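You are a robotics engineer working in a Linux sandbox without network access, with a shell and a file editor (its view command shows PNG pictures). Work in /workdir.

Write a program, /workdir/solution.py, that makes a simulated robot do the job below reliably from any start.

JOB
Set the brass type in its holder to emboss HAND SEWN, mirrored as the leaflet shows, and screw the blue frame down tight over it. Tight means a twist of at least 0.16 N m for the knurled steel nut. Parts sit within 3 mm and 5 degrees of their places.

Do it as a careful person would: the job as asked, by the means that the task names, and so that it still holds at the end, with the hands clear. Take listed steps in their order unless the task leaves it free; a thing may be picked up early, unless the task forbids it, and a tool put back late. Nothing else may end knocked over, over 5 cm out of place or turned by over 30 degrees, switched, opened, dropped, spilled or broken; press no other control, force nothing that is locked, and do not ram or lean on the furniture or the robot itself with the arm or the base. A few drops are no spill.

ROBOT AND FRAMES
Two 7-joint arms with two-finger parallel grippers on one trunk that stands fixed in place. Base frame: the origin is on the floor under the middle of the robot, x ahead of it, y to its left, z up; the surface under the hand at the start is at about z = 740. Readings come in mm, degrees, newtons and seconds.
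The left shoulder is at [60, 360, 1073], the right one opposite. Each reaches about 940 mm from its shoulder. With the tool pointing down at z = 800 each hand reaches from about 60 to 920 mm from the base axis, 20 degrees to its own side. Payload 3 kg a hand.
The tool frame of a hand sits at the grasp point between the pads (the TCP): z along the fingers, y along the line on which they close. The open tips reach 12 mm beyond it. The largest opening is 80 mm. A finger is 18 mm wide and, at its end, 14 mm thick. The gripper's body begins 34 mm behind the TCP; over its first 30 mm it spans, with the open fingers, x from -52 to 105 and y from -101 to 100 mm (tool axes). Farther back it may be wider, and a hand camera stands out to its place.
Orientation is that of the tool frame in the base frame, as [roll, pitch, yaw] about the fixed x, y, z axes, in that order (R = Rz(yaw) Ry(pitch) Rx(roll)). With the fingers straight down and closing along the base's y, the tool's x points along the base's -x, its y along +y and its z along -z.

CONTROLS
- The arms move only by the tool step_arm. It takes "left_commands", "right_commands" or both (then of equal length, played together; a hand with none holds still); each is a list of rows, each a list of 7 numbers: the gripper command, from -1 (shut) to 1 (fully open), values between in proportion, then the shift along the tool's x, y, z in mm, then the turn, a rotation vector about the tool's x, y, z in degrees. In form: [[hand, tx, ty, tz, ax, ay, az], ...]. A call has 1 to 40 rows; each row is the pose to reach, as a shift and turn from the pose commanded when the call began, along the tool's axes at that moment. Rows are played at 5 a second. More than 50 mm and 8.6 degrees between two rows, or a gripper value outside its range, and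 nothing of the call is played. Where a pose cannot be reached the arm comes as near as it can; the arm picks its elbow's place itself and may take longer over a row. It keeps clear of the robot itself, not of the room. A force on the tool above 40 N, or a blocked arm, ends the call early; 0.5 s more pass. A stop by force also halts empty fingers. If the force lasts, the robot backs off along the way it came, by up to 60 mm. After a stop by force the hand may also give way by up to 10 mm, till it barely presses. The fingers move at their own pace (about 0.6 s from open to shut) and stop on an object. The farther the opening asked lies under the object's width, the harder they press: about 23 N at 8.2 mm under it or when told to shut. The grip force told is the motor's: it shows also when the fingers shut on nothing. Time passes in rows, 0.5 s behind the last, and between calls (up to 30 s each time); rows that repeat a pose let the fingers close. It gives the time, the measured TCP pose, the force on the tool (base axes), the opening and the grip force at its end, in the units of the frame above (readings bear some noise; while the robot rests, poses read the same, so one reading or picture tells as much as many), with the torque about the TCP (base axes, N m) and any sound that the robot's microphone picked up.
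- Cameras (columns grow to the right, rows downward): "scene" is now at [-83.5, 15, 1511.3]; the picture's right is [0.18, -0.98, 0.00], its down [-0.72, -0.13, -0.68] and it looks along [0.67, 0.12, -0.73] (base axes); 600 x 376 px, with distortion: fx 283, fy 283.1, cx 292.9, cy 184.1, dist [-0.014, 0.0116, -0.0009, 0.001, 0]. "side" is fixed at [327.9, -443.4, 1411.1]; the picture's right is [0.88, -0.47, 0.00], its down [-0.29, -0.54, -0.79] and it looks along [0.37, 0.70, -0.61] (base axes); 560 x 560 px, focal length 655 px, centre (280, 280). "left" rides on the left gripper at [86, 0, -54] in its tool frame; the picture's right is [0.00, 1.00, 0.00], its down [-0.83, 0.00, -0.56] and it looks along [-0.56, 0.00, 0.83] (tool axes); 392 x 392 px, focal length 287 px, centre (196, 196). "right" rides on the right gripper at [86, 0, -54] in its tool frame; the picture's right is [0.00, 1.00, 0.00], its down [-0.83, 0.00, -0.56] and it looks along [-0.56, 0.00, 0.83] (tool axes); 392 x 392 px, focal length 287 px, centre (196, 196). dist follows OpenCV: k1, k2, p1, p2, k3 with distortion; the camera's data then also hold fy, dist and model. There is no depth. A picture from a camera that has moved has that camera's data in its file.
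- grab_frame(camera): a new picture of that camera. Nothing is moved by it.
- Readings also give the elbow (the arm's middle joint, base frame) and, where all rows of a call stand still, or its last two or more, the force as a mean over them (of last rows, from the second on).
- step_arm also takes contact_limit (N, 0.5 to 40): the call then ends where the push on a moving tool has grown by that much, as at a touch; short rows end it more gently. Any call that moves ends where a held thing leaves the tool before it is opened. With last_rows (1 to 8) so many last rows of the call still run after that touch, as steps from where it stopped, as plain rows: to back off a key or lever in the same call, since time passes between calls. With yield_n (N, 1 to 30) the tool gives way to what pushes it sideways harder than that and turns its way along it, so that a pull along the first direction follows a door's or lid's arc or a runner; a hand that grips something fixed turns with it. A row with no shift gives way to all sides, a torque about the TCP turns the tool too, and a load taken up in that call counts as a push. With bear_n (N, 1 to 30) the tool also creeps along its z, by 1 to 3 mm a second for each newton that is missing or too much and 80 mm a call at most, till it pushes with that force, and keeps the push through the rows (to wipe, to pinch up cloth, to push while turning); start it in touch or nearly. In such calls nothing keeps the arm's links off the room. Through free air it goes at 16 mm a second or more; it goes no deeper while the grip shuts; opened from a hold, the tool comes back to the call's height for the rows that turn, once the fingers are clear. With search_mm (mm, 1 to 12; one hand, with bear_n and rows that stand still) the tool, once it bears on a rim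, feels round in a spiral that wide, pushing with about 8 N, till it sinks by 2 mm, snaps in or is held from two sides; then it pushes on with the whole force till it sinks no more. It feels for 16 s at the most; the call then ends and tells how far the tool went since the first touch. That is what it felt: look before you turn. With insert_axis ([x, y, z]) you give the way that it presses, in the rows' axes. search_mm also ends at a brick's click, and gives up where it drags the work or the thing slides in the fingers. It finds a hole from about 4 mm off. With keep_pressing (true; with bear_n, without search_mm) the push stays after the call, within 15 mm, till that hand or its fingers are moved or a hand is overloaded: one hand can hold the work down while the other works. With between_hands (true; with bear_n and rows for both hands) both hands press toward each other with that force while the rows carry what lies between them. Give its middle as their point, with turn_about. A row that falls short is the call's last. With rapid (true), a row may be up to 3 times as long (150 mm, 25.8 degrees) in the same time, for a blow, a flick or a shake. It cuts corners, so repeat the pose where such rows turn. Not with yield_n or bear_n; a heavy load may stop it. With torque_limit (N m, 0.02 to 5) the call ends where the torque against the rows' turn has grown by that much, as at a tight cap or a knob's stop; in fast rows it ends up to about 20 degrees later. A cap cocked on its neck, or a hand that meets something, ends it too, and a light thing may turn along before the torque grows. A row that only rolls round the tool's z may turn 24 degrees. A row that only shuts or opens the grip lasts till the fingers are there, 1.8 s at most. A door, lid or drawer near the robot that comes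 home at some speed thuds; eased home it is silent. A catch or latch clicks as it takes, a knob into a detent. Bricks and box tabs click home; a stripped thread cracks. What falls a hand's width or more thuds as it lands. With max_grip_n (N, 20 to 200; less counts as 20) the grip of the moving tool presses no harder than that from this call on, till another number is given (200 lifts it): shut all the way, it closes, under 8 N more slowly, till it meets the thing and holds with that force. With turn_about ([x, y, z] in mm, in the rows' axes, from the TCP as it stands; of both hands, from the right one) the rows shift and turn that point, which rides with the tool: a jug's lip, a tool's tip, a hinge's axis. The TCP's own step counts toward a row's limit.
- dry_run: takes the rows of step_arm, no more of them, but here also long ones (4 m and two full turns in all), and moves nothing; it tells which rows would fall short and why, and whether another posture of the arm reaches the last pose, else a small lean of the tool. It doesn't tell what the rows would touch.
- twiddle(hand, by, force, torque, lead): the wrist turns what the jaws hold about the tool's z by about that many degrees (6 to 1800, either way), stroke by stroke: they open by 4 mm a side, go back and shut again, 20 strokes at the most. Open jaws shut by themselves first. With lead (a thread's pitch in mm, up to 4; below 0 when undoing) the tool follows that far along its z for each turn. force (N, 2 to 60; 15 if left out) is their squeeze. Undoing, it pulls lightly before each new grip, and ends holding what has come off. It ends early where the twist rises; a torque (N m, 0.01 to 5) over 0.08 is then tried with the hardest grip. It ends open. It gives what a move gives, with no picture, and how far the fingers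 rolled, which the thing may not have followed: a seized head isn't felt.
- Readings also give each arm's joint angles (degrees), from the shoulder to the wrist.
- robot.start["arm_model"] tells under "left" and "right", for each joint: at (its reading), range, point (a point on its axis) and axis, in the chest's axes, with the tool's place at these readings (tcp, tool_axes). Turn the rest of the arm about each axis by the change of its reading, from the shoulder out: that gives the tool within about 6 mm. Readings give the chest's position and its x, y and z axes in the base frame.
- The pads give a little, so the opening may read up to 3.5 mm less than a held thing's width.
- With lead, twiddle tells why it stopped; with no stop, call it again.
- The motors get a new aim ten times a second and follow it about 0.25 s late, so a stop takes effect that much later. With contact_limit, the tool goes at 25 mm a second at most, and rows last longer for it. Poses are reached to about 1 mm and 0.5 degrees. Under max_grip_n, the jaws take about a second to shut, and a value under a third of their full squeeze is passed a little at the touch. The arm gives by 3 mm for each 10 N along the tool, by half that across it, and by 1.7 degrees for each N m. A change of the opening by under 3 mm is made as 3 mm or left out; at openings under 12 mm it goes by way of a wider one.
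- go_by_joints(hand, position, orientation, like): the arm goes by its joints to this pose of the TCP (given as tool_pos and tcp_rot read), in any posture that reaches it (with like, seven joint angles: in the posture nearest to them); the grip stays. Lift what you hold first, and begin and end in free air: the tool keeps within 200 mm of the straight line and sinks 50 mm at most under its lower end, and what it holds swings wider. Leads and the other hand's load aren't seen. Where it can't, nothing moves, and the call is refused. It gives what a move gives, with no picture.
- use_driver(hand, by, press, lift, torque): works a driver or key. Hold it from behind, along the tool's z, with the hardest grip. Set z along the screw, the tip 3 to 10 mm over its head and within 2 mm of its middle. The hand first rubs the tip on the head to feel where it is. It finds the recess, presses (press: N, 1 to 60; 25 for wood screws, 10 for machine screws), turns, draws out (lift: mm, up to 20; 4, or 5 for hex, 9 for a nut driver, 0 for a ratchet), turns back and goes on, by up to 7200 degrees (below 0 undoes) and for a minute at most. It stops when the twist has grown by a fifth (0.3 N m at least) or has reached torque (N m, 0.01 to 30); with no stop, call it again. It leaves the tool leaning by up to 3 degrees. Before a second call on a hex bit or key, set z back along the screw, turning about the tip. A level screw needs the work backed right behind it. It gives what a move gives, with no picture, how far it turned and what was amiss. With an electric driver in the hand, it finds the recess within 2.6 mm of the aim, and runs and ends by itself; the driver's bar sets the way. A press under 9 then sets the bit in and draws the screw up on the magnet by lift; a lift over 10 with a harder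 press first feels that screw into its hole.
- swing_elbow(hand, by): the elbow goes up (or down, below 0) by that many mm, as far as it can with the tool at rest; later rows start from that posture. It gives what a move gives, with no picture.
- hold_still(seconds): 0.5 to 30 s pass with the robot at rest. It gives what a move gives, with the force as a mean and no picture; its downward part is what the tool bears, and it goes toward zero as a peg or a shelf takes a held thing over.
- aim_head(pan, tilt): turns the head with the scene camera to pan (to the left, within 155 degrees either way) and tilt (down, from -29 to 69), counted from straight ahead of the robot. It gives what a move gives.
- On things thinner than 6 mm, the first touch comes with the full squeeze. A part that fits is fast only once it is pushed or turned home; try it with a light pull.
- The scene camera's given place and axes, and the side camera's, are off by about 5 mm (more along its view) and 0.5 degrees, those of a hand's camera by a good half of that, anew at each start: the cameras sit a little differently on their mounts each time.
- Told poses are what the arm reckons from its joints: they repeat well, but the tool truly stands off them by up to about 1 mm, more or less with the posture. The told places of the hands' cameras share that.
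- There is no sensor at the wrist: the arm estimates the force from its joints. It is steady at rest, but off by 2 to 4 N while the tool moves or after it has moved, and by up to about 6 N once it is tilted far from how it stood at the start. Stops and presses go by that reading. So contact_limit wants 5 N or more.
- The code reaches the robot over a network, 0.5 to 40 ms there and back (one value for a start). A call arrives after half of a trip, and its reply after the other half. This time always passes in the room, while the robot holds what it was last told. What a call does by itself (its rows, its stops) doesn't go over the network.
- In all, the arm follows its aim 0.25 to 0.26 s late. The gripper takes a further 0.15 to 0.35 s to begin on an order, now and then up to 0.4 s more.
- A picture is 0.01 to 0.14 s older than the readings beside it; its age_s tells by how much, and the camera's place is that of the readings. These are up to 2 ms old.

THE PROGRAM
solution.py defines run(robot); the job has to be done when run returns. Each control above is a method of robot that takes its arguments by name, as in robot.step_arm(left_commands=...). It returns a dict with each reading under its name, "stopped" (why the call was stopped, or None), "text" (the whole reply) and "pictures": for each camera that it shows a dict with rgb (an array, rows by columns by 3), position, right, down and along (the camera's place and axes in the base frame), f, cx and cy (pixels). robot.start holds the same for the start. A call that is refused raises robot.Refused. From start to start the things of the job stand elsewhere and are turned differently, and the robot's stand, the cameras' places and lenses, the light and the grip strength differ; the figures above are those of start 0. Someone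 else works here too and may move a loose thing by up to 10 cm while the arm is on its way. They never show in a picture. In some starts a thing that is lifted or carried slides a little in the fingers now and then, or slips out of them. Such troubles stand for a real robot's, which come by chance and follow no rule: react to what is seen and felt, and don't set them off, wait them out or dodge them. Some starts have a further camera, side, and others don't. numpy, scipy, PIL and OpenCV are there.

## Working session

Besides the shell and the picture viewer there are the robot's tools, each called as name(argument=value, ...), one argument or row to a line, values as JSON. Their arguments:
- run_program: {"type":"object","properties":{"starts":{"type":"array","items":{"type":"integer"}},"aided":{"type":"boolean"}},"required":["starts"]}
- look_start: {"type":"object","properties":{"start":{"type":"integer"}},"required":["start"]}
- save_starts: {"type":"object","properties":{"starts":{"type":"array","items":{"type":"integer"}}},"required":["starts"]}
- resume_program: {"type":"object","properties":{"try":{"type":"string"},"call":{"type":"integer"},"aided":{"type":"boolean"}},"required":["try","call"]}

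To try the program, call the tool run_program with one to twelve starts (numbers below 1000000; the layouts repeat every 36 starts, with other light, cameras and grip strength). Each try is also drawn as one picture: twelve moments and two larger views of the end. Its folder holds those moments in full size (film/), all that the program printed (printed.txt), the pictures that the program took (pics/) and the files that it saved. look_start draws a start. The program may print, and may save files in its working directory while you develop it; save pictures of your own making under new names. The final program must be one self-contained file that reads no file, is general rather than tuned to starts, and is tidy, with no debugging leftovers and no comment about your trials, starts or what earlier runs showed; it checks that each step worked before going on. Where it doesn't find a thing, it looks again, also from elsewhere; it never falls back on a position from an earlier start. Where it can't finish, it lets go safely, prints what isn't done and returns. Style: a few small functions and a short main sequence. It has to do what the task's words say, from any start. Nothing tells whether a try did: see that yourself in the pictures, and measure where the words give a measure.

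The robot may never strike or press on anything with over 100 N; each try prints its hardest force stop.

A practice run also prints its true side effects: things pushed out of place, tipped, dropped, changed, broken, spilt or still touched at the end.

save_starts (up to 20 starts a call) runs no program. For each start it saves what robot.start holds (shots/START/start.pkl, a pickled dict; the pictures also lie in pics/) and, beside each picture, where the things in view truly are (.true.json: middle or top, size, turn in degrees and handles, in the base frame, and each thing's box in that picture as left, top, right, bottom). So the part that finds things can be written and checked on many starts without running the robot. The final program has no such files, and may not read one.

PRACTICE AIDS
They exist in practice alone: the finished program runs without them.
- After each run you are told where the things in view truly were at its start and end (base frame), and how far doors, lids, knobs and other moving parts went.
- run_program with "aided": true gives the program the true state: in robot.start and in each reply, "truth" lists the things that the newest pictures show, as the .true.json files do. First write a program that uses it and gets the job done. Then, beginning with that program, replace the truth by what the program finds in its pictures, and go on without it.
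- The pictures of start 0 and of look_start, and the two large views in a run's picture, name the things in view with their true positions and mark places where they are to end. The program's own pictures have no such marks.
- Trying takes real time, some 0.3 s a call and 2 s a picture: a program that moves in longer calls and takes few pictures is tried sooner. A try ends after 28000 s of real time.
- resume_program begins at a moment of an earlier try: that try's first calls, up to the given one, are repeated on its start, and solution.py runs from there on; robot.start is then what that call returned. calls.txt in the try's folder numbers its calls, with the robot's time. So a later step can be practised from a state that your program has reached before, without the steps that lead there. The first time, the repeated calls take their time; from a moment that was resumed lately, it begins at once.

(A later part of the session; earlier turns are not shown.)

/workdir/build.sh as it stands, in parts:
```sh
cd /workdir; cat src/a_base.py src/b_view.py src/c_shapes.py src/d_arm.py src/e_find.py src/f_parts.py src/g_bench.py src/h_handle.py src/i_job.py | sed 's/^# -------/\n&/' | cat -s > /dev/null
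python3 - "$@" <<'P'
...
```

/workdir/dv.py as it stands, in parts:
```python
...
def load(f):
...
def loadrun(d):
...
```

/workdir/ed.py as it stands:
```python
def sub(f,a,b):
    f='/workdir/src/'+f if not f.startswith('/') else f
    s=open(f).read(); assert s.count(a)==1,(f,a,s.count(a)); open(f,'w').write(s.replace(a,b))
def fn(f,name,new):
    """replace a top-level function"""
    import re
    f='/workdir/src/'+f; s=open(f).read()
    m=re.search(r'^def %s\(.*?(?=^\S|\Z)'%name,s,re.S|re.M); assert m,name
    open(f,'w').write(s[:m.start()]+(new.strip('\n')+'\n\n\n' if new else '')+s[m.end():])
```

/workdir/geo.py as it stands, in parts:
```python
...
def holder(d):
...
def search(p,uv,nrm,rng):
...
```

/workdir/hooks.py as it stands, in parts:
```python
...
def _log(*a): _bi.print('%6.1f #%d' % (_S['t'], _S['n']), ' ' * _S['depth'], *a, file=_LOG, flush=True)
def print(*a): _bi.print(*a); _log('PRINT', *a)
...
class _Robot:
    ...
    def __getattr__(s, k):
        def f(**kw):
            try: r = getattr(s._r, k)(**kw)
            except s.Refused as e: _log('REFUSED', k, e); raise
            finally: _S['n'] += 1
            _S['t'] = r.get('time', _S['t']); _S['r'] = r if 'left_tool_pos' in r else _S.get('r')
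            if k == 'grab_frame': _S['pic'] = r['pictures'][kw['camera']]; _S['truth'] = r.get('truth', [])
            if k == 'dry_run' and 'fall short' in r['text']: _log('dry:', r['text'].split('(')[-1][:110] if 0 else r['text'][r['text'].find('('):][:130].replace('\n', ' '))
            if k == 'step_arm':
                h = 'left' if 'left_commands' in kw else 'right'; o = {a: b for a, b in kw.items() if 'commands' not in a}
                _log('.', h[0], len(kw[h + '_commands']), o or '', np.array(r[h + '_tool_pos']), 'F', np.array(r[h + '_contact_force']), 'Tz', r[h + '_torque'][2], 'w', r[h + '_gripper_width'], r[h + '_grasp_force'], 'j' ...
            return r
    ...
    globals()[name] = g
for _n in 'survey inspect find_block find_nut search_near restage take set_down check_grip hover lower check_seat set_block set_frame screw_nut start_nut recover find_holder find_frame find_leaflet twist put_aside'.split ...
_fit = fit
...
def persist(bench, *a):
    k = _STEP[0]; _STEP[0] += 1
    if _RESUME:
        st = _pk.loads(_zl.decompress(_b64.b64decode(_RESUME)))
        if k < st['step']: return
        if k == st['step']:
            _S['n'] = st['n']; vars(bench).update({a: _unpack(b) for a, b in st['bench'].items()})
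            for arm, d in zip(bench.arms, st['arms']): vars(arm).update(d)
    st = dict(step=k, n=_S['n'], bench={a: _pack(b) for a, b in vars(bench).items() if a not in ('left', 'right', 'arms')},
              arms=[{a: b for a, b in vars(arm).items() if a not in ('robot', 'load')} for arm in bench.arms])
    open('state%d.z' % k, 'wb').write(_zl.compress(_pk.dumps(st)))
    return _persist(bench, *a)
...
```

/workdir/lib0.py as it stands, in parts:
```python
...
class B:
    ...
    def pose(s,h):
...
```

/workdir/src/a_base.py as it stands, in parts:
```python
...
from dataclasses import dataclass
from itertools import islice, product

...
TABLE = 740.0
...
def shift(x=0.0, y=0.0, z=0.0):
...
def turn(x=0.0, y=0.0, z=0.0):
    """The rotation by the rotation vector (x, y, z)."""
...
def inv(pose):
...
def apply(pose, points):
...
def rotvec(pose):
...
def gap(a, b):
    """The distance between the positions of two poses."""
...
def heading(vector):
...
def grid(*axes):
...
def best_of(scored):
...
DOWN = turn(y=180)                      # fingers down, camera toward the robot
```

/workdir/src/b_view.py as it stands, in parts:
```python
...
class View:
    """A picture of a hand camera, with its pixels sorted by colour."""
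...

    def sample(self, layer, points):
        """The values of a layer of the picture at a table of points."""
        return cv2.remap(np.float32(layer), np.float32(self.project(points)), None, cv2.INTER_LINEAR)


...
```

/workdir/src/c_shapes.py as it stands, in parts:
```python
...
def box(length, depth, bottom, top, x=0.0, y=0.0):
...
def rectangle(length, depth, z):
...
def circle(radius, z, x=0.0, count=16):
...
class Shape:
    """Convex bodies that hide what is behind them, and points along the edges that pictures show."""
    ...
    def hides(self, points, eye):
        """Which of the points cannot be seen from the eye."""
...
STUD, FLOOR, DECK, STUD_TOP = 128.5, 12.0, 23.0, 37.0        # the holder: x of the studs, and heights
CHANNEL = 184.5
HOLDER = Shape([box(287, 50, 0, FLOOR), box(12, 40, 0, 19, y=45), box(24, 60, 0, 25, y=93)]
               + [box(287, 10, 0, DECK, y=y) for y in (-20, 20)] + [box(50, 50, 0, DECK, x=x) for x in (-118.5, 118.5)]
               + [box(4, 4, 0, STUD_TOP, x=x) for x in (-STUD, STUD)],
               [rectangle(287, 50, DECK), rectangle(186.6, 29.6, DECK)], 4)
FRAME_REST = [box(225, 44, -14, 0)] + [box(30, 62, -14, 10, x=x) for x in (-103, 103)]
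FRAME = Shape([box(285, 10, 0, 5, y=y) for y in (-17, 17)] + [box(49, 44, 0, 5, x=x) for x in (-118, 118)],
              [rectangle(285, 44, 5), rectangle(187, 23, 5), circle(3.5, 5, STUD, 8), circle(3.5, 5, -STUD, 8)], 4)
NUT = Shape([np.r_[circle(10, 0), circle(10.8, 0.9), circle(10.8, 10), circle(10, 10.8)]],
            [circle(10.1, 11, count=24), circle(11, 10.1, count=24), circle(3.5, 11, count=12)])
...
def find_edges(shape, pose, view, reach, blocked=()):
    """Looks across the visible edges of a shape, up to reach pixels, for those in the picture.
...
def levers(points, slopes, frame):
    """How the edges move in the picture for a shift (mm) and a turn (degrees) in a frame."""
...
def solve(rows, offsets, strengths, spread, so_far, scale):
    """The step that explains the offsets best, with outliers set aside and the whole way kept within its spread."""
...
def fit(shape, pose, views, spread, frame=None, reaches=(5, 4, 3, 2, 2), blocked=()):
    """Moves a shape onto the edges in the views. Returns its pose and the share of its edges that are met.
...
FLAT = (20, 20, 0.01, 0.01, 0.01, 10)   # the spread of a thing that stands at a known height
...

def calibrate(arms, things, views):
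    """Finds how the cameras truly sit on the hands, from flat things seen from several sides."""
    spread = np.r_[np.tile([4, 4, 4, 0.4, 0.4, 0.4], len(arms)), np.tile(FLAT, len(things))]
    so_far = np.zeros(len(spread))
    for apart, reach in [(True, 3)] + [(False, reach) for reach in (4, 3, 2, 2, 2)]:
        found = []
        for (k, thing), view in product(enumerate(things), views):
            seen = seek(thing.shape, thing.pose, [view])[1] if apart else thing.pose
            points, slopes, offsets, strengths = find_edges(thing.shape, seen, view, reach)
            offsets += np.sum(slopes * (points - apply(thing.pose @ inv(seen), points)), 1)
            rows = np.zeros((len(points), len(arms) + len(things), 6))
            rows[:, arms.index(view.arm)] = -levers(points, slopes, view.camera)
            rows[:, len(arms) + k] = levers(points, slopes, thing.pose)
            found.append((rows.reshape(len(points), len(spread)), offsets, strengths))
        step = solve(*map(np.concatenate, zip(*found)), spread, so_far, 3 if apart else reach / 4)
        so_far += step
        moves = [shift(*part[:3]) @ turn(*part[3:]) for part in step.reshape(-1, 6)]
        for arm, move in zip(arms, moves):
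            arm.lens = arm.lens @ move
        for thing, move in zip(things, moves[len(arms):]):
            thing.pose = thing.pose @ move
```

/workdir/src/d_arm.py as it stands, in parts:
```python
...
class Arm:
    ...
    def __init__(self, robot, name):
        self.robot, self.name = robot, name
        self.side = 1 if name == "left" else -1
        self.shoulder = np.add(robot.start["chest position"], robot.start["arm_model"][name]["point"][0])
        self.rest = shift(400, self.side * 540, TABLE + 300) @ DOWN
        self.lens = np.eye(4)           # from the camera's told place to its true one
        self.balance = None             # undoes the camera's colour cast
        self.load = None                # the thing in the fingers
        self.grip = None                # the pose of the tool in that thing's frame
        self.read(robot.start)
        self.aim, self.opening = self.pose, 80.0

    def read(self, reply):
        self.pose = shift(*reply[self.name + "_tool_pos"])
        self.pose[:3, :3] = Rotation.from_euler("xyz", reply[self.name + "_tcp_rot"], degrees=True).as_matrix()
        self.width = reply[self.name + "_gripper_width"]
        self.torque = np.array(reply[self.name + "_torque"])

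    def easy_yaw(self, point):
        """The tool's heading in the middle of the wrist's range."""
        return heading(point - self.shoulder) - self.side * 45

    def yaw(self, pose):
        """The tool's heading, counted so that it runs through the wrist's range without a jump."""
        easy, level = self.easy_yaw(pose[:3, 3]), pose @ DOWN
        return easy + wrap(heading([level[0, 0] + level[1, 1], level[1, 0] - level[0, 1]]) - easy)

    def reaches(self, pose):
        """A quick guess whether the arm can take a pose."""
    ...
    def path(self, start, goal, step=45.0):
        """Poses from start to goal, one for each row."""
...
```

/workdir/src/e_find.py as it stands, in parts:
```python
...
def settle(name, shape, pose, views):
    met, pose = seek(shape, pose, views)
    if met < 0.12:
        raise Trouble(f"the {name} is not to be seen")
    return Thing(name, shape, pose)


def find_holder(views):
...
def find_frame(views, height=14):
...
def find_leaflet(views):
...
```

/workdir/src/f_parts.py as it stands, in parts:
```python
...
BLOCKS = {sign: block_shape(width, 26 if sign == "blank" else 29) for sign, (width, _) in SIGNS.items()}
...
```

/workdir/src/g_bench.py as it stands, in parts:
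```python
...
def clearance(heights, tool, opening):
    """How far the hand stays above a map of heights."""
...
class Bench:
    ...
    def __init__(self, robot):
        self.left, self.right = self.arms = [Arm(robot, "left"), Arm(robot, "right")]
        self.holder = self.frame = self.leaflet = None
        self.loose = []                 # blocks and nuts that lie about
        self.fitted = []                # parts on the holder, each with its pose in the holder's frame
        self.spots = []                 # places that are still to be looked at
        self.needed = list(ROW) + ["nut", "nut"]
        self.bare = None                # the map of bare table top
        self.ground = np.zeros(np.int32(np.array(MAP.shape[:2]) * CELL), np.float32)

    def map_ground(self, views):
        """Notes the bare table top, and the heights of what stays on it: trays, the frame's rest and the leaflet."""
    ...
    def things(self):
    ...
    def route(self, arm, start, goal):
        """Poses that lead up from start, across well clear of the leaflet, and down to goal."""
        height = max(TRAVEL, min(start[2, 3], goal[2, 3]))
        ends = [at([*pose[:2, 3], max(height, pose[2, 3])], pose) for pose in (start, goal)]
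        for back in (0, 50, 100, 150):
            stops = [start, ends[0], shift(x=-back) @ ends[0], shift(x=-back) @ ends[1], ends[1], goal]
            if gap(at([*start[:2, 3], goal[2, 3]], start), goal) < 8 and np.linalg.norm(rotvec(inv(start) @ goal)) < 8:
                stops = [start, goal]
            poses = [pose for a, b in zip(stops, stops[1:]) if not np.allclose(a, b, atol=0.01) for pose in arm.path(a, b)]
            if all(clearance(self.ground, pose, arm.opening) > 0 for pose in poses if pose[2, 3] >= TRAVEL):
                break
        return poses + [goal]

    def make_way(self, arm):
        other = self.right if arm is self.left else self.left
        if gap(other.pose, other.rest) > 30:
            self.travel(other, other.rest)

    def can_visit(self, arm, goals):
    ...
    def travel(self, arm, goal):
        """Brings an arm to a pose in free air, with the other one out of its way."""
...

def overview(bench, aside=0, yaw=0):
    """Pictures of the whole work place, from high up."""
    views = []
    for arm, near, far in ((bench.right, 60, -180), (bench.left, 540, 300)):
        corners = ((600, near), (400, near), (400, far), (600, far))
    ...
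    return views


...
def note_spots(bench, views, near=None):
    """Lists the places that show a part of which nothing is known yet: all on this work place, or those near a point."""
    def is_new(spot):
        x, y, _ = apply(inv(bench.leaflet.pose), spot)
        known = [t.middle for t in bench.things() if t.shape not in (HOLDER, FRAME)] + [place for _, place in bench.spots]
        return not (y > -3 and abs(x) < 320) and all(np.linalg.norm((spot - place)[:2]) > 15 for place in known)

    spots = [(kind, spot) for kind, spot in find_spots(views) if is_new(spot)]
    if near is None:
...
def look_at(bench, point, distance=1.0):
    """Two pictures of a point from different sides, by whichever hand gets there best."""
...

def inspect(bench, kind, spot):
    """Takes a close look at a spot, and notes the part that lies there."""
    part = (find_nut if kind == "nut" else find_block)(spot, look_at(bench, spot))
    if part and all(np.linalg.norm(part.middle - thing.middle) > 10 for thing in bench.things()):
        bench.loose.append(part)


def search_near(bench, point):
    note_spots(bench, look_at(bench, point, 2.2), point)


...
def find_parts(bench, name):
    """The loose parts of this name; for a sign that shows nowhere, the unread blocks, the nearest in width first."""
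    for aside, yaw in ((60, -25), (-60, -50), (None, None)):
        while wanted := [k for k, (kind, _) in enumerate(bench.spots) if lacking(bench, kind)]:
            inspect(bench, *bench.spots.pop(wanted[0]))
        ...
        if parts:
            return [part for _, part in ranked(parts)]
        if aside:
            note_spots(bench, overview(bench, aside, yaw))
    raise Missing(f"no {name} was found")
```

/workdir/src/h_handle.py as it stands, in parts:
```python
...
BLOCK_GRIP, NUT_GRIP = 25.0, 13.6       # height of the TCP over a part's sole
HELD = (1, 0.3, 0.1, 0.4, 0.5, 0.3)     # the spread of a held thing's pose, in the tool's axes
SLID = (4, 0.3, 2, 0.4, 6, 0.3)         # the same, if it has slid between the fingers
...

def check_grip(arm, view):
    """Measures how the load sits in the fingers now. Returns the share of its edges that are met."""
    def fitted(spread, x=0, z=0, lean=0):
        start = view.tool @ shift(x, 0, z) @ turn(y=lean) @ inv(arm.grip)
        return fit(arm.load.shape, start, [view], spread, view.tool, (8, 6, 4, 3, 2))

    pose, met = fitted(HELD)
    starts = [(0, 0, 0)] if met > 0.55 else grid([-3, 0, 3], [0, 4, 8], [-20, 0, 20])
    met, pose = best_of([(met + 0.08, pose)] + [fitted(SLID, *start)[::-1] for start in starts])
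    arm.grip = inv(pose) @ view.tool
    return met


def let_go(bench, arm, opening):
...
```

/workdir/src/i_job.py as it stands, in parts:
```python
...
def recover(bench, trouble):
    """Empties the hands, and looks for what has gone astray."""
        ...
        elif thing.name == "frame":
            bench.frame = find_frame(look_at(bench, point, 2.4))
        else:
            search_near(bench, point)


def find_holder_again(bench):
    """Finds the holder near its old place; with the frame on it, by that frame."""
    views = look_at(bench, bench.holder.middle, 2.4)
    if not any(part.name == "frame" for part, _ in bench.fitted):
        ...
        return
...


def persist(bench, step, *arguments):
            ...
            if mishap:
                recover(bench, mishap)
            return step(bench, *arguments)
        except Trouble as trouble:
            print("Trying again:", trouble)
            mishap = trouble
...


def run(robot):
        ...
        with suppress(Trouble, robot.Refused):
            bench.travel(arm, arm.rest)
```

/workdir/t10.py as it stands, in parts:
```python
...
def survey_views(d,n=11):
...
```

```bash
cd /workdir && export OMP_NUM_THREADS=1 OPENBLAS_NUM_THREADS=1; python3 - <<'E'
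from ed import *
# shapes
sub('c_shapes.py','[rectangle(287, 50, DECK), rectangle(186.6, 29.6, DECK)], 4)','[rectangle(287, 50, DECK), rectangle(186.6, 29.6, DECK), rectangle(CHANNEL, 27.6, FLOOR)], 4)')
fn('c_shapes.py','seek','''
def seek(shape, pose, views, span):
    """Fits a long, flat thing from starts up to span aside, so as not to be taken in by parallel edges.

    Returns its match and pose.
    """
    starts = [pose @ shift(x, y) for x, y in grid([-5, 5], np.arange(-span, span + 1, 4))]
    return best_of(fit(shape, start, views, FLAT, reaches=(7, 5, 3, 2))[::-1] for start in starts)
''')
fn('c_shapes.py','calibrate','''
def calibrate(arms, thing, views):
    """Finds how the cameras truly sit on the hands, from a flat thing seen from several sides."""
    spread = np.r_[np.tile([4, 4, 4, 0.4, 0.4, 0.4], len(arms)), FLAT]
    so_far = np.zeros(len(spread))
    views = [view for view in views if len(find_edges(thing.shape, thing.pose, view, 3)[0]) > 60]
    for apart, reach in [(True, 3)] + [(False, reach) for reach in (4, 3, 2, 2, 2)]:
        found = []
        for view in views:
            seen = seek(thing.shape, thing.pose, [view], 16)[1] if apart else thing.pose
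            points, slopes, offsets, strengths = find_edges(thing.shape, seen, view, reach)
            offsets += np.sum(slopes * (points - apply(thing.pose @ inv(seen), points)), 1)
            rows = np.zeros((len(points), len(arms) + 1, 6))
            rows[:, arms.index(view.arm)] = -levers(points, slopes, view.camera)
            rows[:, -1] = levers(points, slopes, thing.pose)
            found.append((rows.reshape(len(points), len(spread)), offsets, strengths))
        step = solve(*map(np.concatenate, zip(*found)), spread, so_far, 3 if apart else reach / 4)
        so_far += step
        *lenses, move = [shift(*part[:3]) @ turn(*part[3:]) for part in step.reshape(-1, 6)]
        thing.pose = thing.pose @ move
        for arm, lens in zip(arms, lenses):
            arm.lens = arm.lens @ lens
''')
sub('e_find.py','met, pose = seek(shape, pose, views)','met, pose = seek(shape, pose, views, 4)')
sub('b_view.py','''    def sample(self, layer, points):''','''    def ignore(self, thing):
        """Leaves out the part of the picture that a thing fills."""
        local = inv(thing.pose) @ self.camera
        rays = (grid(*map(range, self.free.shape))[:, ::-1] - self.middle) / self.focus
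        filled = thing.shape.hides(apply(local, 1000 * np.c_[rays, np.ones(len(rays))]), local[:3, 3])
        self.free[cv2.dilate(np.uint8(filled).reshape(self.free.shape), np.ones((9, 9))) > 0] = 0

    def sample(self, layer, points):''')
# arm
sub('d_arm.py','TABLE + 300) @ DOWN','TABLE + 330) @ DOWN')
sub('d_arm.py','''        self.torque = np.array(reply[self.name + "_torque"])
''','''        self.torque = np.array(reply[self.name + "_torque"])
        self.wound = abs(reply[self.name + "_joint angles"][2]) > 65

    def unwind(self):
        """Brings the joints back to the middle of their ranges, with the hand at its rest."""
        angles = Rotation.from_matrix(self.rest[:3, :3]).as_euler("xyz", degrees=True)
        like = [-self.side * 25, -25, 0, 150, 0, 55, -self.side * 25]
        with suppress(self.robot.Refused):
            self.read(self.robot.go_by_joints(hand=self.name, position=self.rest[:3, 3].tolist(),
                                              orientation=angles.tolist(), like=like))
            self.aim = self.pose
''')
sub('g_bench.py','''        for back in (0, 50, 100, 150):
            stops = [start, ends[0], shift(x=-back) @ ends[0], shift(x=-back) @ ends[1], ends[1], goal]
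''','''        across = arm.path(*ends)
        halfway = across[len(across) // 2].copy()
        halfway[2, 3] = max(end[2, 3] for end in ends)
        for back in (0, 50, 100, 150):
            stops = [start, ends[0], *(shift(x=-back) @ pose for pose in (ends[0], halfway, ends[1])), ends[1], goal]
''')
sub('g_bench.py','''    def make_way(self, arm):
        other = self.right if arm is self.left else self.left
        if gap(other.pose, other.rest) > 30:
            self.travel(other, other.rest)
''','''    def park(self, arm):
        if gap(arm.pose, arm.rest) > 30:
            self.travel(arm, arm.rest)
            if arm.wound and not arm.load:
                arm.unwind()

    def make_way(self, arm):
        self.park(self.right if arm is self.left else self.left)
''')
fn('g_bench.py','survey','''
def look_around(bench, arm, thing):
    """Pictures from three sides of the end of a long thing that is nearer to an arm."""
    over = min(apply(thing.pose, [[-90, 0, 95], [90, 0, 95]]), key=lambda end: np.linalg.norm(end - arm.shoulder))
    poses = [shift(*over) @ turn(z=arm.easy_yaw(over) + yaw) @ DOWN for yaw in (110, 0, -110)]
    return bench.views(arm, [pose for pose in poses if bench.can_visit(arm, [pose])])


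def survey(bench):
    """Finds the leaflet and the frame, sets the cameras right by that, finds the holder and notes where parts may lie."""
    views = overview(bench, *next(bench.outlooks))
    bench.leaflet, bench.frame = find_leaflet(views), find_frame(views)
    bench.map_ground(views)
    close = [view for arm in bench.arms for view in look_around(bench, arm, bench.frame)]
    calibrate(bench.arms, bench.frame, views + close)
    bench.leaflet, bench.holder = find_leaflet(views), find_holder(views + close)
    bench.map_ground(views)
    note_spots(bench, views)
''')
sub('g_bench.py','def overview(bench, aside=0, yaw=0):','def overview(bench, aside, yaw):')
sub('g_bench.py','''        self.bare = None ''','''        self.outlooks = cycle([(0, 0), (60, -25), (-60, -50)])      # how each overview is shifted and turned
        self.bare = None ''')
sub('a_base.py','from itertools import islice, product','from itertools import cycle, islice, product')
sub('g_bench.py','''        x, y, _ = apply(inv(bench.leaflet.pose), spot)
''','')
sub('g_bench.py','''        return not (y > -3 and abs(x) < 320) and all(np.linalg.norm((spot - place)[:2]) > 15 for place in known)

''','''        return all(np.linalg.norm((spot - place)[:2]) > 15 for place in known)

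    for view in views:
        view.ignore(bench.leaflet)
''')
fn('g_bench.py','look_at','''
def looks_at(bench, point, distance=1.0):
    """Pairs of pictures of a point, each from other sides, as far as the hands get there."""
    arms = sorted(bench.arms, key=lambda arm: gap(arm.pose, shift(*point)))
    for pitch, yaw, arm in product((0, 15, 30), (0, -45, 45, -80, 80), arms):
        frame = shift(*point[:2], TABLE + 16) @ turn(z=heading(point - arm.shoulder) + yaw) @ turn(y=-pitch)
        poses = [frame @ shift(*np.multiply(eye, distance) + [86, 0, -54]) @ DOWN for eye in ((-50, -25, 134), (-120, 25, 134))]
        if all(clearance(bench.ground, pose, 80) > 12 for pose in poses) and bench.can_visit(arm, poses):
            yield bench.views(arm, poses)


def look_over(bench, point):
    """Pictures of the surroundings of a point."""
    for views in looks_at(bench, point, 2.3):
        return views
    return overview(bench, *next(bench.outlooks))
''')
fn('g_bench.py','inspect','''
def inspect(bench, kind, spot):
    """Takes a close look at a spot, from two sides if need be, and notes the part that lies there."""
    for views in islice(looks_at(bench, spot), 2):
        part = (find_nut if kind == "nut" else find_block)(spot, views)
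        if part:
            if all(np.linalg.norm(part.middle - thing.middle) > 10 for thing in bench.things()):
                bench.loose.append(part)
            return
''')
fn('g_bench.py','search_near','')
sub('g_bench.py','''    for aside, yaw in ((60, -25), (-60, -50), (None, None)):
''','''    for attempt in range(4):
        if attempt:
            note_spots(bench, overview(bench, *next(bench.outlooks)))
''')
sub('g_bench.py','''        if aside:
            note_spots(bench, overview(bench, aside, yaw))
''','')
sub('i_job.py','bench.frame = find_frame(look_at(bench, point, 2.4))','bench.frame = find_frame(look_over(bench, point))')
sub('i_job.py','search_near(bench, point)','note_spots(bench, look_over(bench, point), point)')
sub('i_job.py','views = look_at(bench, bench.holder.middle, 2.4)','views = look_over(bench, bench.holder.middle)')
sub('i_job.py','''                recover(bench, mishap)
''','''                recover(bench, mishap)
            if bench.left.wound:
                bench.park(bench.left)
''')
sub('i_job.py','''            bench.travel(arm, arm.rest)
''','''            bench.park(arm)
''')
sub('/workdir/hooks.py',"inspect find_block find_nut search_near restage","inspect find_block find_nut look_over restage")
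sub('/workdir/hooks.py',"if a not in ('left', 'right', 'arms')}","if a not in ('left', 'right', 'arms', 'outlooks')}")
sub('/workdir/hooks.py',"            if k == 'step_arm':","            if k == 'go_by_joints': _log('UNWIND', kw['hand'], np.array(r[kw['hand'] + '_tool_pos']), np.round(r[kw['hand'] + '_joint angles']), r['stopped'])\n            if k == 'step_arm':")
E
cat > t14.py <<'E'
"""offline check_grip: collect hover cases"""
from dv import *
import re,zlib
def hovers(d):
    L=open(d+'/log.txt').read().split('\n'); last=None; name=None
    for i,l in enumerate(L):
        m=re.search(r' pic (\d+)',l)
        if m: last=int(m[1])
        m=re.search(r' take +(\w+)<',l)
        if m: name=m[1]
        if re.search(r'check_grip left',l):
            m=re.search(r'moved \[(.*?)\] \[(.*?)\]',L[i+1]); yield name,last,np.array(m[1].split(),float),np.array(m[2].split(),float)
if __name__=='__main__':
  out=[]
  for d in sys.argv[1:]:
    V=loadrun(d)
    for name,k,dt,dr in hovers(d):
        v=V[k]; res=v.p['fits'][0][1]; start=res@inv(shift(*dt)@turn(*dr))
        shape={'nut':NUT,'frame':FRAME}.get(name) or BLOCKS.get(name)
        if shape is None: continue
        T=[t for t in v.p['truth'] if np.linalg.norm(np.array(t['centre'])-apply(start,shape.middle))<14]
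        T.sort(key=lambda t:np.linalg.norm(np.array(t['centre'])-apply(start,shape.middle)))
        v.arm=NS(lens=v.p['lens']); v.p=None
        for a in 'brass table blue grey wood dark light rgb'.split():
            if a!='rgb': delattr(v,a)
        out.append((d[-3:],k,name,v,start,T[0] if T else None))
  pickle.dump([(a,b,c,vars(v),s,t) for a,b,c,v,s,t in out],open('/tmp/hov.pkl','wb')); print(len(out))
E
python3 t14.py runs/020_start{108,114,125,128,129,134,138,141} runs/019_start*
```

```text
161
```

```bash
cd /workdir && export OMP_NUM_THREADS=1 OPENBLAS_NUM_THREADS=1; cat > t15.py <<'E'
from dv import *
HELD=(1, 0.3, 0.1, 0.4, 0.5, 0.3); SLID=(4, 0.3, 2, 0.4, 6, 0.3)
C=pickle.load(open('/tmp/hov.pkl','rb'))
def mk(d):
    v=View.__new__(View); vars(v).update(d); return v
rows=[]
for run,k,name,d,start,T in C:
    v=mk(d); shape={'nut':NUT,'frame':FRAME}.get(name) or BLOCKS[name]; grip=inv(start)@v.tool
    def fitted(spread,x=0,z=0,lean=0): return fit(shape,v.tool@shift(x,0,z)@turn(y=lean)@inv(grip),[v],spread,v.tool,(8,6,4,3,2))
    def rel(p): m=inv(v.tool)@p@grip; return np.r_[m[0,3],m[2,3],rotvec(m)[1]]
    H2=(1,0.3,0.6,0.4,0.5,0.3)
    r=[fitted(HELD)]+[max((fitted(S,x) for x in(-2,0,2)),key=lambda r:r[1]) for S in (HELD,H2)]
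    r.append(max((fitted(SLID,*s) for s in grid([-3,0,3],[0,4,8],[-20,0,20])),key=lambda r:r[1]))
    c=np.array([0,0,{'nut':5.5,'frame':2.5,'blank':13}.get(name,16)])
    te=v.tool[:3,:3].T@(np.array(T['centre'])-apply(start,c)) if T else np.full(3,np.nan)
    rows.append((run,k,name,te,T and T['tilt'],[(m,rel(p)) for p,m in r]))
pickle.dump(rows,open('/tmp/rows.pkl','wb'))
for run,k,name,te,tl,r in rows:
    if r[0][0]<0.55 or (tl or 0)>2 or r[3][0]>r[2][0]+0.08: print(run,k,name[:5],'T',te[[0,2]].round(1),tl,*['| %.2f %s'%(m,x.round(1)) for m,x in r])
E
python3 t15.py | sed 's/  */ /g'
```

```text
108 44 diamo T [0.7 4.2] 0 | 0.34 [3. 0.1 0.1] | 0.35 [ 3.2 -0. 0. ] | 0.41 [1.9 1.3 0. ] | 0.79 [-0.6 4. -0.1]
108 53 E T [ 1. -0.4] 0 | 0.54 [-1.2 -0. 0.3] | 0.54 [-1.2 -0. 0.3] | 0.67 [ 0. -1. 0.1] | 0.68 [ 0.1 -1.2 -0.1]
108 56 S T [0.3 2.4] 1 | 0.48 [ 0.6 0. -0.2] | 0.49 [ 0.7 0. -0.3] | 0.56 [-0.6 1.3 -0.2] | 0.74 [-1.6 2.4 -0.5]
108 85 D T [-0.5 2.8] 0 | 0.56 [3.5 0. 0. ] | 0.56 [3.5 0. 0. ] | 0.65 [ 2.3 1.5 -0.1] | 0.73 [0.9 2.7 0.9]
108 98 H T [1.3 3.6] 1 | 0.44 [ 1.9 0. -0.2] | 0.47 [ 2.1 0. -0.2] | 0.51 [1.2 0.7 0. ] | 0.75 [-0.9 3. 0.6]
108 101 diamo T [1. 3.3] 1 | 0.41 [1.8 0. 0.1] | 0.41 [1.8 0. 0.1] | 0.46 [1.2 0.9 0. ] | 0.77 [-0.7 3. -0.9]
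108 107 nut T [-0.5 0.3] 0 | 0.51 [ 1.2 0. -0.1] | 0.51 [ 1.2 0. -0.1] | 0.53 [ 1.6 -0.3 -0.1] | 0.53 [ 0.9 0.2 -1.1]
114 47 N T [-0.2 -0.3] 0 | 0.45 [-0. -0. 0.4] | 0.45 [-0. -0. 0.4] | 0.56 [ 1. -0.9 0.2] | 0.59 [ 0.6 -0.9 2.4]
125 40 diamo T [ 0.8 -0.5] 1 | 0.39 [-0.6 -0. 0.2] | 0.39 [ 0. -0.1 0.2] | 0.62 [ 1.1 -1.2 0.3] | 0.68 [ 1.9 -1.7 0.4]
125 44 diamo T [0.4 0. ] 0 | 0.28 [-0.8 -0. 0.2] | 0.43 [ 0. -0.1 0.1] | 0.61 [ 0.9 -1.3 0.3] | 0.72 [ 1.2 -1.5 1. ]
125 48 diamo T [ 0.6 -0.2] 1 | 0.40 [-0.8 -0. 0.2] | 0.42 [-0.6 -0.1 -0. ] | 0.62 [ 0.5 -1.4 0.2] | 0.71 [ 1.2 -2. 0.3]
125 52 diamo T [0.3 2.8] 0 | 0.50 [ 3.2 0.1 -0. ] | 0.51 [ 3.4 0. -0.2] | 0.71 [ 2.1 1.3 -0. ] | 0.75 [0.9 2.2 0.8]
125 56 diamo T [ 0.8 -0.1] 1 | 0.41 [-0.7 -0. 0.3] | 0.44 [-0.4 -0.1 0.1] | 0.68 [ 0.6 -1.1 0.1] | 0.72 [ 1.2 -1.6 -0.1]
128 44 diamo T [1.4 0.5] 0 | 0.50 [-0.5 -0. 0.2] | 0.50 [-0.5 -0. 0.2] | 0.67 [ 0.8 -1. 0.1] | 0.69 [ 1.3 -1.3 -0. ]
129 44 diamo T [-0.5 -0. ] 0 | 0.50 [-1. -0. 0.2] | 0.51 [-1.3 0. 0.2] | 0.63 [ 0.2 -1. 0.1] | 0.62 [-0.2 -0.7 0.5]
129 90 frame T [0.3 0.3] 0 | 0.50 [ 0.3 -0. 0.9] | 0.50 [ 0.4 -0.1 0.9] | 0.52 [-1.9 -0.4 0.8] | 0.66 [0.1 1.1 0. ]
129 100 nut T [-0.6 0.1] 0 | 0.53 [ 0.1 -0. -0.1] | 0.55 [-0.1 0. -0.2] | 0.59 [ 1. -0.6 -0.1] | 0.62 [ 0.5 -0.3 -0.8]
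138 46 diamo T [0.5 0.1] 0 | 0.46 [-1. -0. 0.2] | 0.46 [-1. -0. 0.2] | 0.70 [ 0.3 -1.1 0.2] | 0.71 [ 0.2 -1.1 0.5]
138 49 N T [ 0.1 -0.3] 0 | 0.52 [-1.6 -0.1 0.3] | 0.52 [-1.9 -0. 0.3] | 0.67 [-0.4 -1.2 0.2] | 0.69 [-0.7 -1. 0.5]
138 55 E T [ 1.1 -0.5] 0 | 0.53 [-1.1 -0. 0.3] | 0.53 [-1.1 -0. 0.3] | 0.72 [ 0.1 -1. 0.1] | 0.73 [ 0.2 -1.1 0.1]
138 94 nut T [-0. 0.1] 0 | 0.55 [ 0.3 -0. -0.3] | 0.55 [ 0.3 -0. -0.3] | 0.63 [ 1.3 -0.7 -0.2] | 0.70 [ 1.4 -0.8 -1. ]
141 44 diamo T [ 0.9 -0.2] 0 | 0.38 [-0. -0. 0.3] | 0.41 [ 0.5 -0.1 0.1] | 0.62 [ 1.3 -1. 0.3] | 0.66 [ 1.8 -1.4 0.3]
141 47 N T [0.7 0.5] 1 | 0.40 [-0.7 -0. 0.2] | 0.41 [-0.3 -0.1 -0. ] | 0.59 [ 0.6 -1.1 0.1] | 0.64 [ 1.7 -1.9 -0.6]
141 53 W T [0.3 0.7] 0 | 0.53 [-0.6 -0. 0.2] | 0.53 [-0.4 -0.1 0.1] | 0.58 [ 0.2 -0.8 0.3] | 0.63 [-0.4 -0.4 1.3]
141 56 E T [0.5 0. ] 0 | 0.50 [-1.4 -0. 0.1] | 0.50 [-1.4 -0. 0.1] | 0.63 [-0.5 -0.7 -0. ] | 0.59 [ 0.1 -1.4 2.5]
141 59 S T [ 1.4 -0.2] 0 | 0.38 [-0.4 -0. 0.2] | 0.41 [-1.1 0. 0.2] | 0.54 [ 0.8 -1. 0.2] | 0.57 [ 0.9 -1.2 0.6]
141 65 D T [ 1.3 -0.2] 0 | 0.44 [-0.2 -0. 0.2] | 0.44 [-0.2 -0. 0.2] | 0.64 [ 1. -1. 0.2] | 0.67 [ 1.2 -1.2 0.4]
141 68 N T [ 0.2 -0.5] 0 | 0.29 [-0.8 -0. 0.2] | 0.35 [-1.4 0. 0.1] | 0.52 [ 0.6 -1.1 0.2] | 0.57 [-4.8 3. 13.2]
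141 74 H T [-0.5 0.4] 0 | 0.47 [-1.9 -0. 0. ] | 0.48 [-2.1 -0. 0.1] | 0.59 [-0.1 -1.1 0. ] | 0.60 [-0.6 -0.9 0.1]
141 77 diamo T [0.8 0.2] 0 | 0.35 [-0.6 -0. 0.1] | 0.40 [-1.7 0. 0.1] | 0.50 [ 0.8 -1.2 0.2] | 0.61 [-11.3 7.3 29.2]
141 84 diamo T [0.5 0.4] 0 | 0.32 [-0.9 -0. 0.2] | 0.39 [-1.4 0. 0.2] | 0.62 [ 0.9 -1.2 0.2] | 0.67 [ 1. -1.4 0.6]
141 90 nut T [0.3 0. ] 0 | 0.45 [-0.2 -0. -0.2] | 0.45 [-0.2 -0. -0.2] | 0.51 [ 1. -0.8 -0.1] | 0.55 [ 1.4 -1.1 -0.6]
141 91 nut T [-0.2 0.8] 0 | 0.52 [-0.7 -0. -0.2] | 0.52 [-0.7 -0. -0.2] | 0.59 [ 0.7 -0.9 -0.1] | 0.61 [ 0.9 -1.1 -0.3]
141 94 nut T [-0.3 0.8] 0 | 0.54 [-1. -0. -0.2] | 0.54 [-1. -0. -0.2] | 0.60 [ 0.4 -1. -0.1] | 0.64 [ 0.2 -0.9 -0.6]
101 40 diamo T [0.7 0. ] 0 | 0.38 [-0.7 -0. 0.1] | 0.39 [-0.5 -0.1 -0.1] | 0.61 [ 0.7 -1.4 0.2] | 0.69 [ 1.2 -1.8 0.2]
101 43 N T [ 1.3 -0.6] 0 | 0.31 [-0.6 -0. 0.1] | 0.37 [ 0.3 -0. -0.4] | 0.49 [ 0.8 -1.3 0.2] | 0.60 [ 1.1 -2. 2.3]
101 46 W T [ 0.8 -0.5] 0 | 0.50 [-1. -0. 0.2] | 0.53 [-1.1 0. 0.3] | 0.66 [ 0.2 -1.1 0.1] | 0.66 [ 0.1 -1.1 0.2]
101 49 E T [ 0.4 -0.5] 0 | 0.33 [-1.4 -0.1 0.2] | 0.44 [-1.9 -0. 0.1] | 0.60 [ 0.7 -1.4 0.2] | 0.68 [ 0.4 -1.7 2.6]
101 55 S T [ 1.3 -0.5] 1 | 0.43 [-0.8 -0. 0.2] | 0.44 [-1.2 0. 0.3] | 0.51 [-0.2 -0.6 0.2] | 0.63 [ 1.9 -1.9 0.6]
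101 61 D T [ 1.6 -0.3] 0 | 0.42 [-0.7 -0. 0.2] | 0.42 [-0.7 -0. 0.2] | 0.65 [ 0.7 -1.1 0.1] | 0.67 [ 0.9 -1.3 0. ]
101 64 N T [0.6 0. ] 0 | 0.51 [-1.1 -0. 0.2] | 0.52 [-1.4 0. 0.3] | 0.61 [ 0.2 -1.1 -0. ] | 0.63 [ 1.1 -1.7 -1.2]
101 67 A T [ 1.2 -0.4] 0 | 0.41 [-1. -0. 0.1] | 0.41 [-1. -0. 0.1] | 0.66 [ 0.3 -1.3 0.3] | 0.72 [ 0.2 -1.4 0.9]
101 70 H T [1.5 0.2] 0 | 0.35 [-0.8 -0. 0.2] | 0.37 [-1.4 -0. 0.2] | 0.68 [ 0.7 -1.2 0.1] | 0.70 [ 0.9 -1.4 0.1]
101 73 diamo T [ 1.3 -0. ] 0 | 0.34 [-0.3 -0. 0.2] | 0.37 [ 0.1 -0.1 -0.1] | 0.61 [ 1. -1.2 0.2] | 0.66 [ 1.2 -1.4 0.6]
101 79 nut T [0.4 0.9] 1 | 0.49 [-0.7 -0. -0.3] | 0.49 [-0.7 -0. -0.3] | 0.60 [ 0.7 -1. -0.2] | 0.69 [ 0.7 -1. -1.3]
t72 44 diamo T [ 1.1 -0.1] 0 | 0.53 [ 0.3 -0. 0.3] | 0.53 [ 0.3 -0. 0.3] | 0.67 [ 1.3 -0.7 0.2] | 0.69 [ 1.3 -0.8 0.6]
t72 71 A T [1.8 0.2] 0 | 0.49 [ 0.2 -0. 0.3] | 0.50 [ 0.4 -0.1 0.2] | 0.64 [ 1.2 -0.9 0.3] | 0.67 [ 1.3 -0.9 0.9]
t72 95 nut T [-1.2 -0.2] 1 | 0.49 [-0.8 -0. -0.2] | 0.50 [-1. -0. -0.2] | 0.57 [ 0.4 -0.9 -0.1] | 0.60 [ 0.3 -0.9 -0.9]
t76 46 diamo T [-0.2 -0.1] 0 | 0.52 [-0.7 -0. 0.2] | 0.52 [-0.7 -0. 0.2] | 0.66 [ 0.5 -1. 0.1] | 0.69 [ 0.9 -1.4 -0.1]
t77 46 diamo T [-0.2 -0.2] 1 | 0.53 [-0.4 -0. 0.3] | 0.53 [-0.4 -0. 0.3] | 0.70 [ 0.8 -1. 0.1] | 0.72 [ 1.2 -1.3 -0.1]
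t77 52 N T [-0.1 -0.1] 0 | 0.53 [-0.1 -0. 0.3] | 0.53 [-0.1 -0. 0.3] | 0.67 [ 1. -0.9 0.2] | 0.73 [ 0.9 -1.1 2.2]
t84 56 E T [ 0.6 -0.1] 0 | 0.45 [-1.7 -0.1 0.2] | 0.45 [-2. -0. 0.3] | 0.59 [-0.1 -1.3 0.2] | 0.61 [-1. -0.7 1.3]
t84 89 frame T [0.9 0.2] 0 | 0.52 [ 0.1 0.1 -0.3] | 0.52 [ 0.1 0.1 -0.3] | 0.63 [0. 0.7 0. ] | 0.64 [-0. 0.8 0. ]
t84 95 nut T [0.6 0.1] 1 | 0.54 [ 0.5 0. -0.1] | 0.54 [ 0.5 0. -0.1] | 0.54 [ 1.2 -0.4 -0. ] | 0.56 [ 0.3 0.2 -0.8]
t84 102 nut T [0.5 0.6] 0 | 0.52 [ 1.1 0. -0.1] | 0.52 [ 1.3 -0. -0.1] | 0.54 [ 1.6 -0.3 -0. ] | 0.54 [ 1.7 -0.3 -0.3]
t92 44 diamo T [-0.5 -0.1] 0 | 0.47 [-0.2 -0. 0.3] | 0.47 [-0.2 -0. 0.3] | 0.61 [ 0.9 -0.9 0.1] | 0.63 [ 1.1 -1. 0.2]
t92 47 N T [ 1. -0.9] 0 | 0.52 [ 0.3 -0. 0.3] | 0.52 [ 0.3 -0. 0.3] | 0.61 [ 1.3 -0.9 0.2] | 0.65 [ 1.3 -1.2 2.1]
t92 50 W T [-0.2 -0.2] 0 | 0.48 [-0.1 -0. 0.4] | 0.48 [-0.1 -0. 0.4] | 0.66 [ 0.8 -0.9 0.3] | 0.68 [ 0.7 -0.8 0.7]
```

```bash
cd /workdir && export OMP_NUM_THREADS=1 OPENBLAS_NUM_THREADS=1; cat > t16.py <<'E'
from t10 import *
C=pickle.load(open('/tmp/hov.pkl','rb'))
def mk(d):
    v=View.__new__(View); vars(v).update(d); return v
FREE=(2,0.3,2,0.4,0.5,0.3)
for d in sys.argv[1:]:
    V,arms=survey_views(d); F=find_frame(V[:8]); calibrate(arms,F,V); H=find_holder(V)
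    T=[t for v in V for t in v.p['truth']]; h=[t for t in T if 'holder' in t['name']][0]
    hz=fit(HOLDER,H.pose,V,(5,5,3,.01,.01,5),reaches=(3,2,2))[0][2,3]-TABLE
    R={'b':[],'nut':[],'frame':[]}
    for run,k,name,dd,start,T in C:
        if run!=d[-3:]: continue
        v=mk(dd); v.arm=arms[0]; shape={'nut':NUT,'frame':FRAME}.get(name) or BLOCKS[name]; grip=inv(start)@v.tool
        p,m=max((fit(shape,v.tool@shift(x,0,z)@inv(grip),[v],FREE,v.tool,(8,6,4,3,2)) for x in(-2,0,2) for z in(-2,0)),key=lambda r:r[1])
        mm=inv(v.tool)@p@grip; R[name if name in R else 'b'].append([mm[0,3],mm[1,3],mm[2,3],m])
    print(d[-3:],'H',(apply(H.pose,[0,47.3,0])[:2]-h['centre'][:2]).round(1),'hz %.1f'%hz,'L',arms[0].lens[:3,3].round(1),*[(k,np.median(r,0).round(1).tolist()) for k,r in R.items() if r],flush=True)
E
python3 t16.py runs/020_start{108,114,125,128,129,134,138,141} > /tmp/a.txt & python3 t16.py runs/019_start* >/tmp/b.txt; wait; cat /tmp/a.txt /tmp/b.txt | sed 's/  */ /g'
```

```text
108 H [ 0.4 -1.9] hz 0.3 L [1.4 1.2 3.6] ('b', [-0.4, -0.1, 0.3, 0.7]) ('nut', [2.2, -0.1, -1.2, 0.6]) ('frame', [0.2, -0.0, 0.1, 0.7])
114 H [1.4 1.7] hz 1.0 L [-1. -0.6 0.2] ('b', [1.5, 0.2, -2.1, 0.6])
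125 H [-0.2 0.2] hz 0.8 L [-2.4 -0.5 -2.7] ('b', [1.6, -0.1, -2.1, 0.7])
128 H [ 0.8 -0.2] hz 0.9 L [-0.3 -0.1 -6.4] ('b', [1.1, 0.3, -1.7, 0.7]) ('nut', [0.5, -0.2, -1.2, 0.7]) ('frame', [-0.1, 0.4, -0.1, 0.8])
129 H [-0.3 0.2] hz 0.5 L [-2.8 0.2 -1.4] ('b', [0.6, -0.5, -1.2, 0.7]) ('nut', [1.5, 0.1, -1.1, 0.7]) ('frame', [0.4, -0.5, 0.6, 0.7])
134 H [-0. -1.] hz 0.7 L [-1.2 1.1 3. ] ('b', [-0.0, 0.1, -1.3, 0.7])
138 H [ 0.1 -0.5] hz 0.8 L [-1.2 0.1 0.9] ('b', [-0.0, 0.0, -1.5, 0.7]) ('nut', [2.1, -0.1, -1.7, 0.7]) ('frame', [0.2, 0.0, -0.2, 0.7])
141 H [-0.8 0.7] hz 0.6 L [-0.6 -0.9 0.4] ('b', [1.3, -0.2, -1.6, 0.6]) ('nut', [1.3, 0.2, -1.5, 0.6]) ('frame', [0.4, -0.6, -0.7, 0.7])
101 H [ 0.5 -0.2] hz 0.6 L [ 0.6 -0.9 1.9] ('b', [1.1, 0.2, -1.5, 0.7]) ('nut', [2.6, -0.1, -1.5, 0.7]) ('frame', [0.6, 0.3, -0.3, 0.7])
t72 H [-0. -0.3] hz 0.2 L [ 1.7 0.9 -1.9] ('b', [1.0, 0.2, -1.2, 0.7]) ('nut', [1.3, 0.2, -1.2, 0.6]) ('frame', [0.5, 0.2, -0.6, 0.7])
t76 H [0.7 0.9] hz 0.5 L [ 0.1 3.2 -1.1] ('b', [0.6, -0.3, -1.2, 0.7])
t77 H [1.3 1.3] hz 0.4 L [-0.3 -1.2 -6.1] ('b', [1.3, 0.2, -1.8, 0.7]) ('nut', [1.4, -0.2, -1.6, 0.6]) ('frame', [0.0, 0.2, -0.8, 0.7])
t84 H [ 0.2 -0.5] hz 0.8 L [-0.3 -2. 1.6] ('b', [0.0, -0.1, -1.1, 0.6]) ('nut', [2.0, -0.3, -1.6, 0.6]) ('frame', [0.2, -0.0, 0.2, 0.7])
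t92 H [1.5 1.4] hz 0.5 L [-0.9 1.7 1.9] ('b', [1.7, 0.4, -1.6, 0.7])
```

```bash
cd /workdir && export OMP_NUM_THREADS=1 OPENBLAS_NUM_THREADS=1; python3 - <<'E'
from ed import *
sub('c_shapes.py','''FRAME = Shape([box(285, 10, 0, 5, y=y) for y in (-17, 17)] + [box(49, 44, 0, 5, x=x) for x in (-118, 118)],
              [rectangle(285, 44, 5), rectangle(187, 23, 5), circle(3.5, 5, STUD, 8), circle(3.5, 5, -STUD, 8)], 4)''',
'''FRAME = Shape([box(285, 10, 0, 4.1, y=y) for y in (-17, 17)] + [box(49, 44, 0, 4.1, x=x) for x in (-118, 118)],
              [rectangle(285, 44, 3.9), rectangle(187, 23, 3.9)] + [circle(3.5, 3.9, x, 8) for x in (-STUD, STUD)], 4)''')
fn('h_handle.py','check_grip','''
def check_grip(arm, view):
    """Measures how the load sits in the fingers now. Returns the share of its edges that are met."""
    def fitted(spread, doubt, x, z=0, lean=0):
        start = view.tool @ shift(x, 0, z) @ turn(y=lean) @ inv(arm.grip)
        pose, met = fit(arm.load.shape, start, [view], spread, view.tool, (8, 6, 4, 3, 2))
        return met - doubt - np.linalg.norm(rotvec(inv(view.tool) @ pose @ arm.grip)) / 200, met, pose

    fits = [fitted(HELD, 0, x) for x in (-1.5, 0, 1.5)]
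    _, met, pose = best_of(fits + [fitted(SLID, 0.1, *start) for start in grid([-3, 0, 3], [0, 4, 8], [-20, 0, 20])])
    arm.grip = inv(pose) @ view.tool
    return met
''')
sub('h_handle.py','HELD = (1, 0.3, 0.1, 0.4, 0.5, 0.3) ','HELD = (1, 0.3, 0.2, 0.4, 0.5, 0.3) ')
E
cat > t17.py <<'E'
from t10 import *
for f in ['d_arm','g_bench','h_handle']: exec(open(f'src/{f}.py').read())
C=pickle.load(open('/tmp/hov.pkl','rb'))
def mk(d):
    v=View.__new__(View); vars(v).update(d); return v
for d in sys.argv[1:]:
    V,arms=survey_views(d); F=find_frame(V[:8]); calibrate(arms,F,V); out=[]; Z=[]
    for run,k,name,dd,start,T in C:
        if run!=d[-3:]: continue
        v=mk(dd); v.arm=arms[0]; shape={'nut':NUT,'frame':FRAME}.get(name) or BLOCKS[name]; grip=inv(start)@v.tool
        a=NS(grip=grip,load=NS(shape=shape)); met=check_grip(a,v); mm=inv(a.grip)@grip
        c=np.array([0,0,{'nut':5.5,'frame':2.5,'blank':13}.get(name,16)])
        te=v.tool[:3,:3].T@(np.array(T['centre'])-apply(start,c)) if T else np.full(3,np.nan)
        e=v.tool[:3,:3].T@(apply(v.tool@inv(a.grip),c)-np.array(T['centre'])) if T else np.full(3,np.nan); Z.append([e[0],e[2],met])
        if met<0.55 or abs(mm[2,3])>1 or abs(rotvec(mm)[1])>2 or te[2]>1.5: out.append('%s %.2f z%.1f(T%.1f) l%.0f'%(name[:3],met,mm[2,3],te[2],rotvec(mm)[1]))
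    print(d[-3:],np.nanmedian(Z,0).round(2),np.nanstd(Z,0).round(1),' | '.join(out),flush=True)
E
python3 t17.py runs/020_start{108,114,125,128,129,134,138,141} > /tmp/a.txt & python3 t17.py runs/019_start* >/tmp/b.txt; wait; cat /tmp/a.txt /tmp/b.txt | sed 's/  */ /g'
```

```text
108 [-1.55 0.11 0.74] [1.7 0.5 0.1] dia 0.79 z4.8(T4.2) l-0 | S 0.74 z3.1(T2.4) l-1 | D 0.73 z3.3(T2.8) l1 | N 0.76 z1.9(T2.4) l1 | H 0.75 z3.7(T3.6) l1 | dia 0.77 z3.8(T3.3) l-1 | nut 0.53 z0.0(T0.3) l-0
114 [ 1.62 -0.21 0.62] [0.4 0.4 0.1] 
125 [ 0.84 -0.02 0.72] [0.5 0.5 0.1] dia 0.72 z-1.1(T-0.2) l0 | dia 0.76 z2.9(T2.8) l1
128 [-0.8 -0.16 0.68] [0.8 0.5 0. ] 
129 [0.48 0.15 0.67] [0.7 0.6 0. ] 
134 [-1.06 -0.04 0.69] [0.3 0.2 0. ] 
138 [-0.82 -0.14 0.7 ] [1.2 0.5 0.1] bla 0.74 z1.1(T0.5) l0
141 [ 0.26 -0.3 0.6 ] [0.6 0.6 0. ] S 0.54 z0.0(T-0.2) l0 | N 0.49 z-0.1(T-0.5) l0 | nut 0.53 z-0.0(T0.0) l-0 | nut 0.60 z0.0(T1.7) l-0
101 [-0.22 -0.09 0.65] [0.7 0.7 0.1] N 0.64 z-1.3(T-0.6) l2 | S 0.53 z0.1(T-0.5) l0 | nut 0.75 z0.1(T1.9) l-0
t72 [ 0.22 -0.06 0.68] [0.8 0.6 0. ] nut 0.64 z0.0(T1.9) l0
t76 [0.58 0.09 0.68] [0.5 0.5 0. ] 
t77 [ 0.91 -0.37 0.69] [0.6 0.5 0. ] dia 0.72 z-1.3(T-0.2) l0 | N 0.73 z-1.3(T-0.1) l2 | N 0.72 z-1.2(T-0.3) l2 | dia 0.69 z-1.2(T0.1) l0
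t84 [1.49 0.61 0.62] [1.3 0.7 0. ] W 0.65 z1.6(T-0.4) l-1 | S 0.62 z1.8(T0.3) l-1 | bla 0.64 z0.3(T0.1) l-7 | H 0.62 z1.2(T-0.3) l1 | fra 0.54 z0.2(T0.2) l-1 | nut 0.63 z0.5(T0.1) l-2 | nut 0.67 z0.2(T0.5) l-3 | nut 0.60 z0.9(T0.6) l-2 | nut 0.58 z2.8(T1.2) l-4
t92 [1.07 0.34 0.63] [0.4 0.3 0.1] 
```

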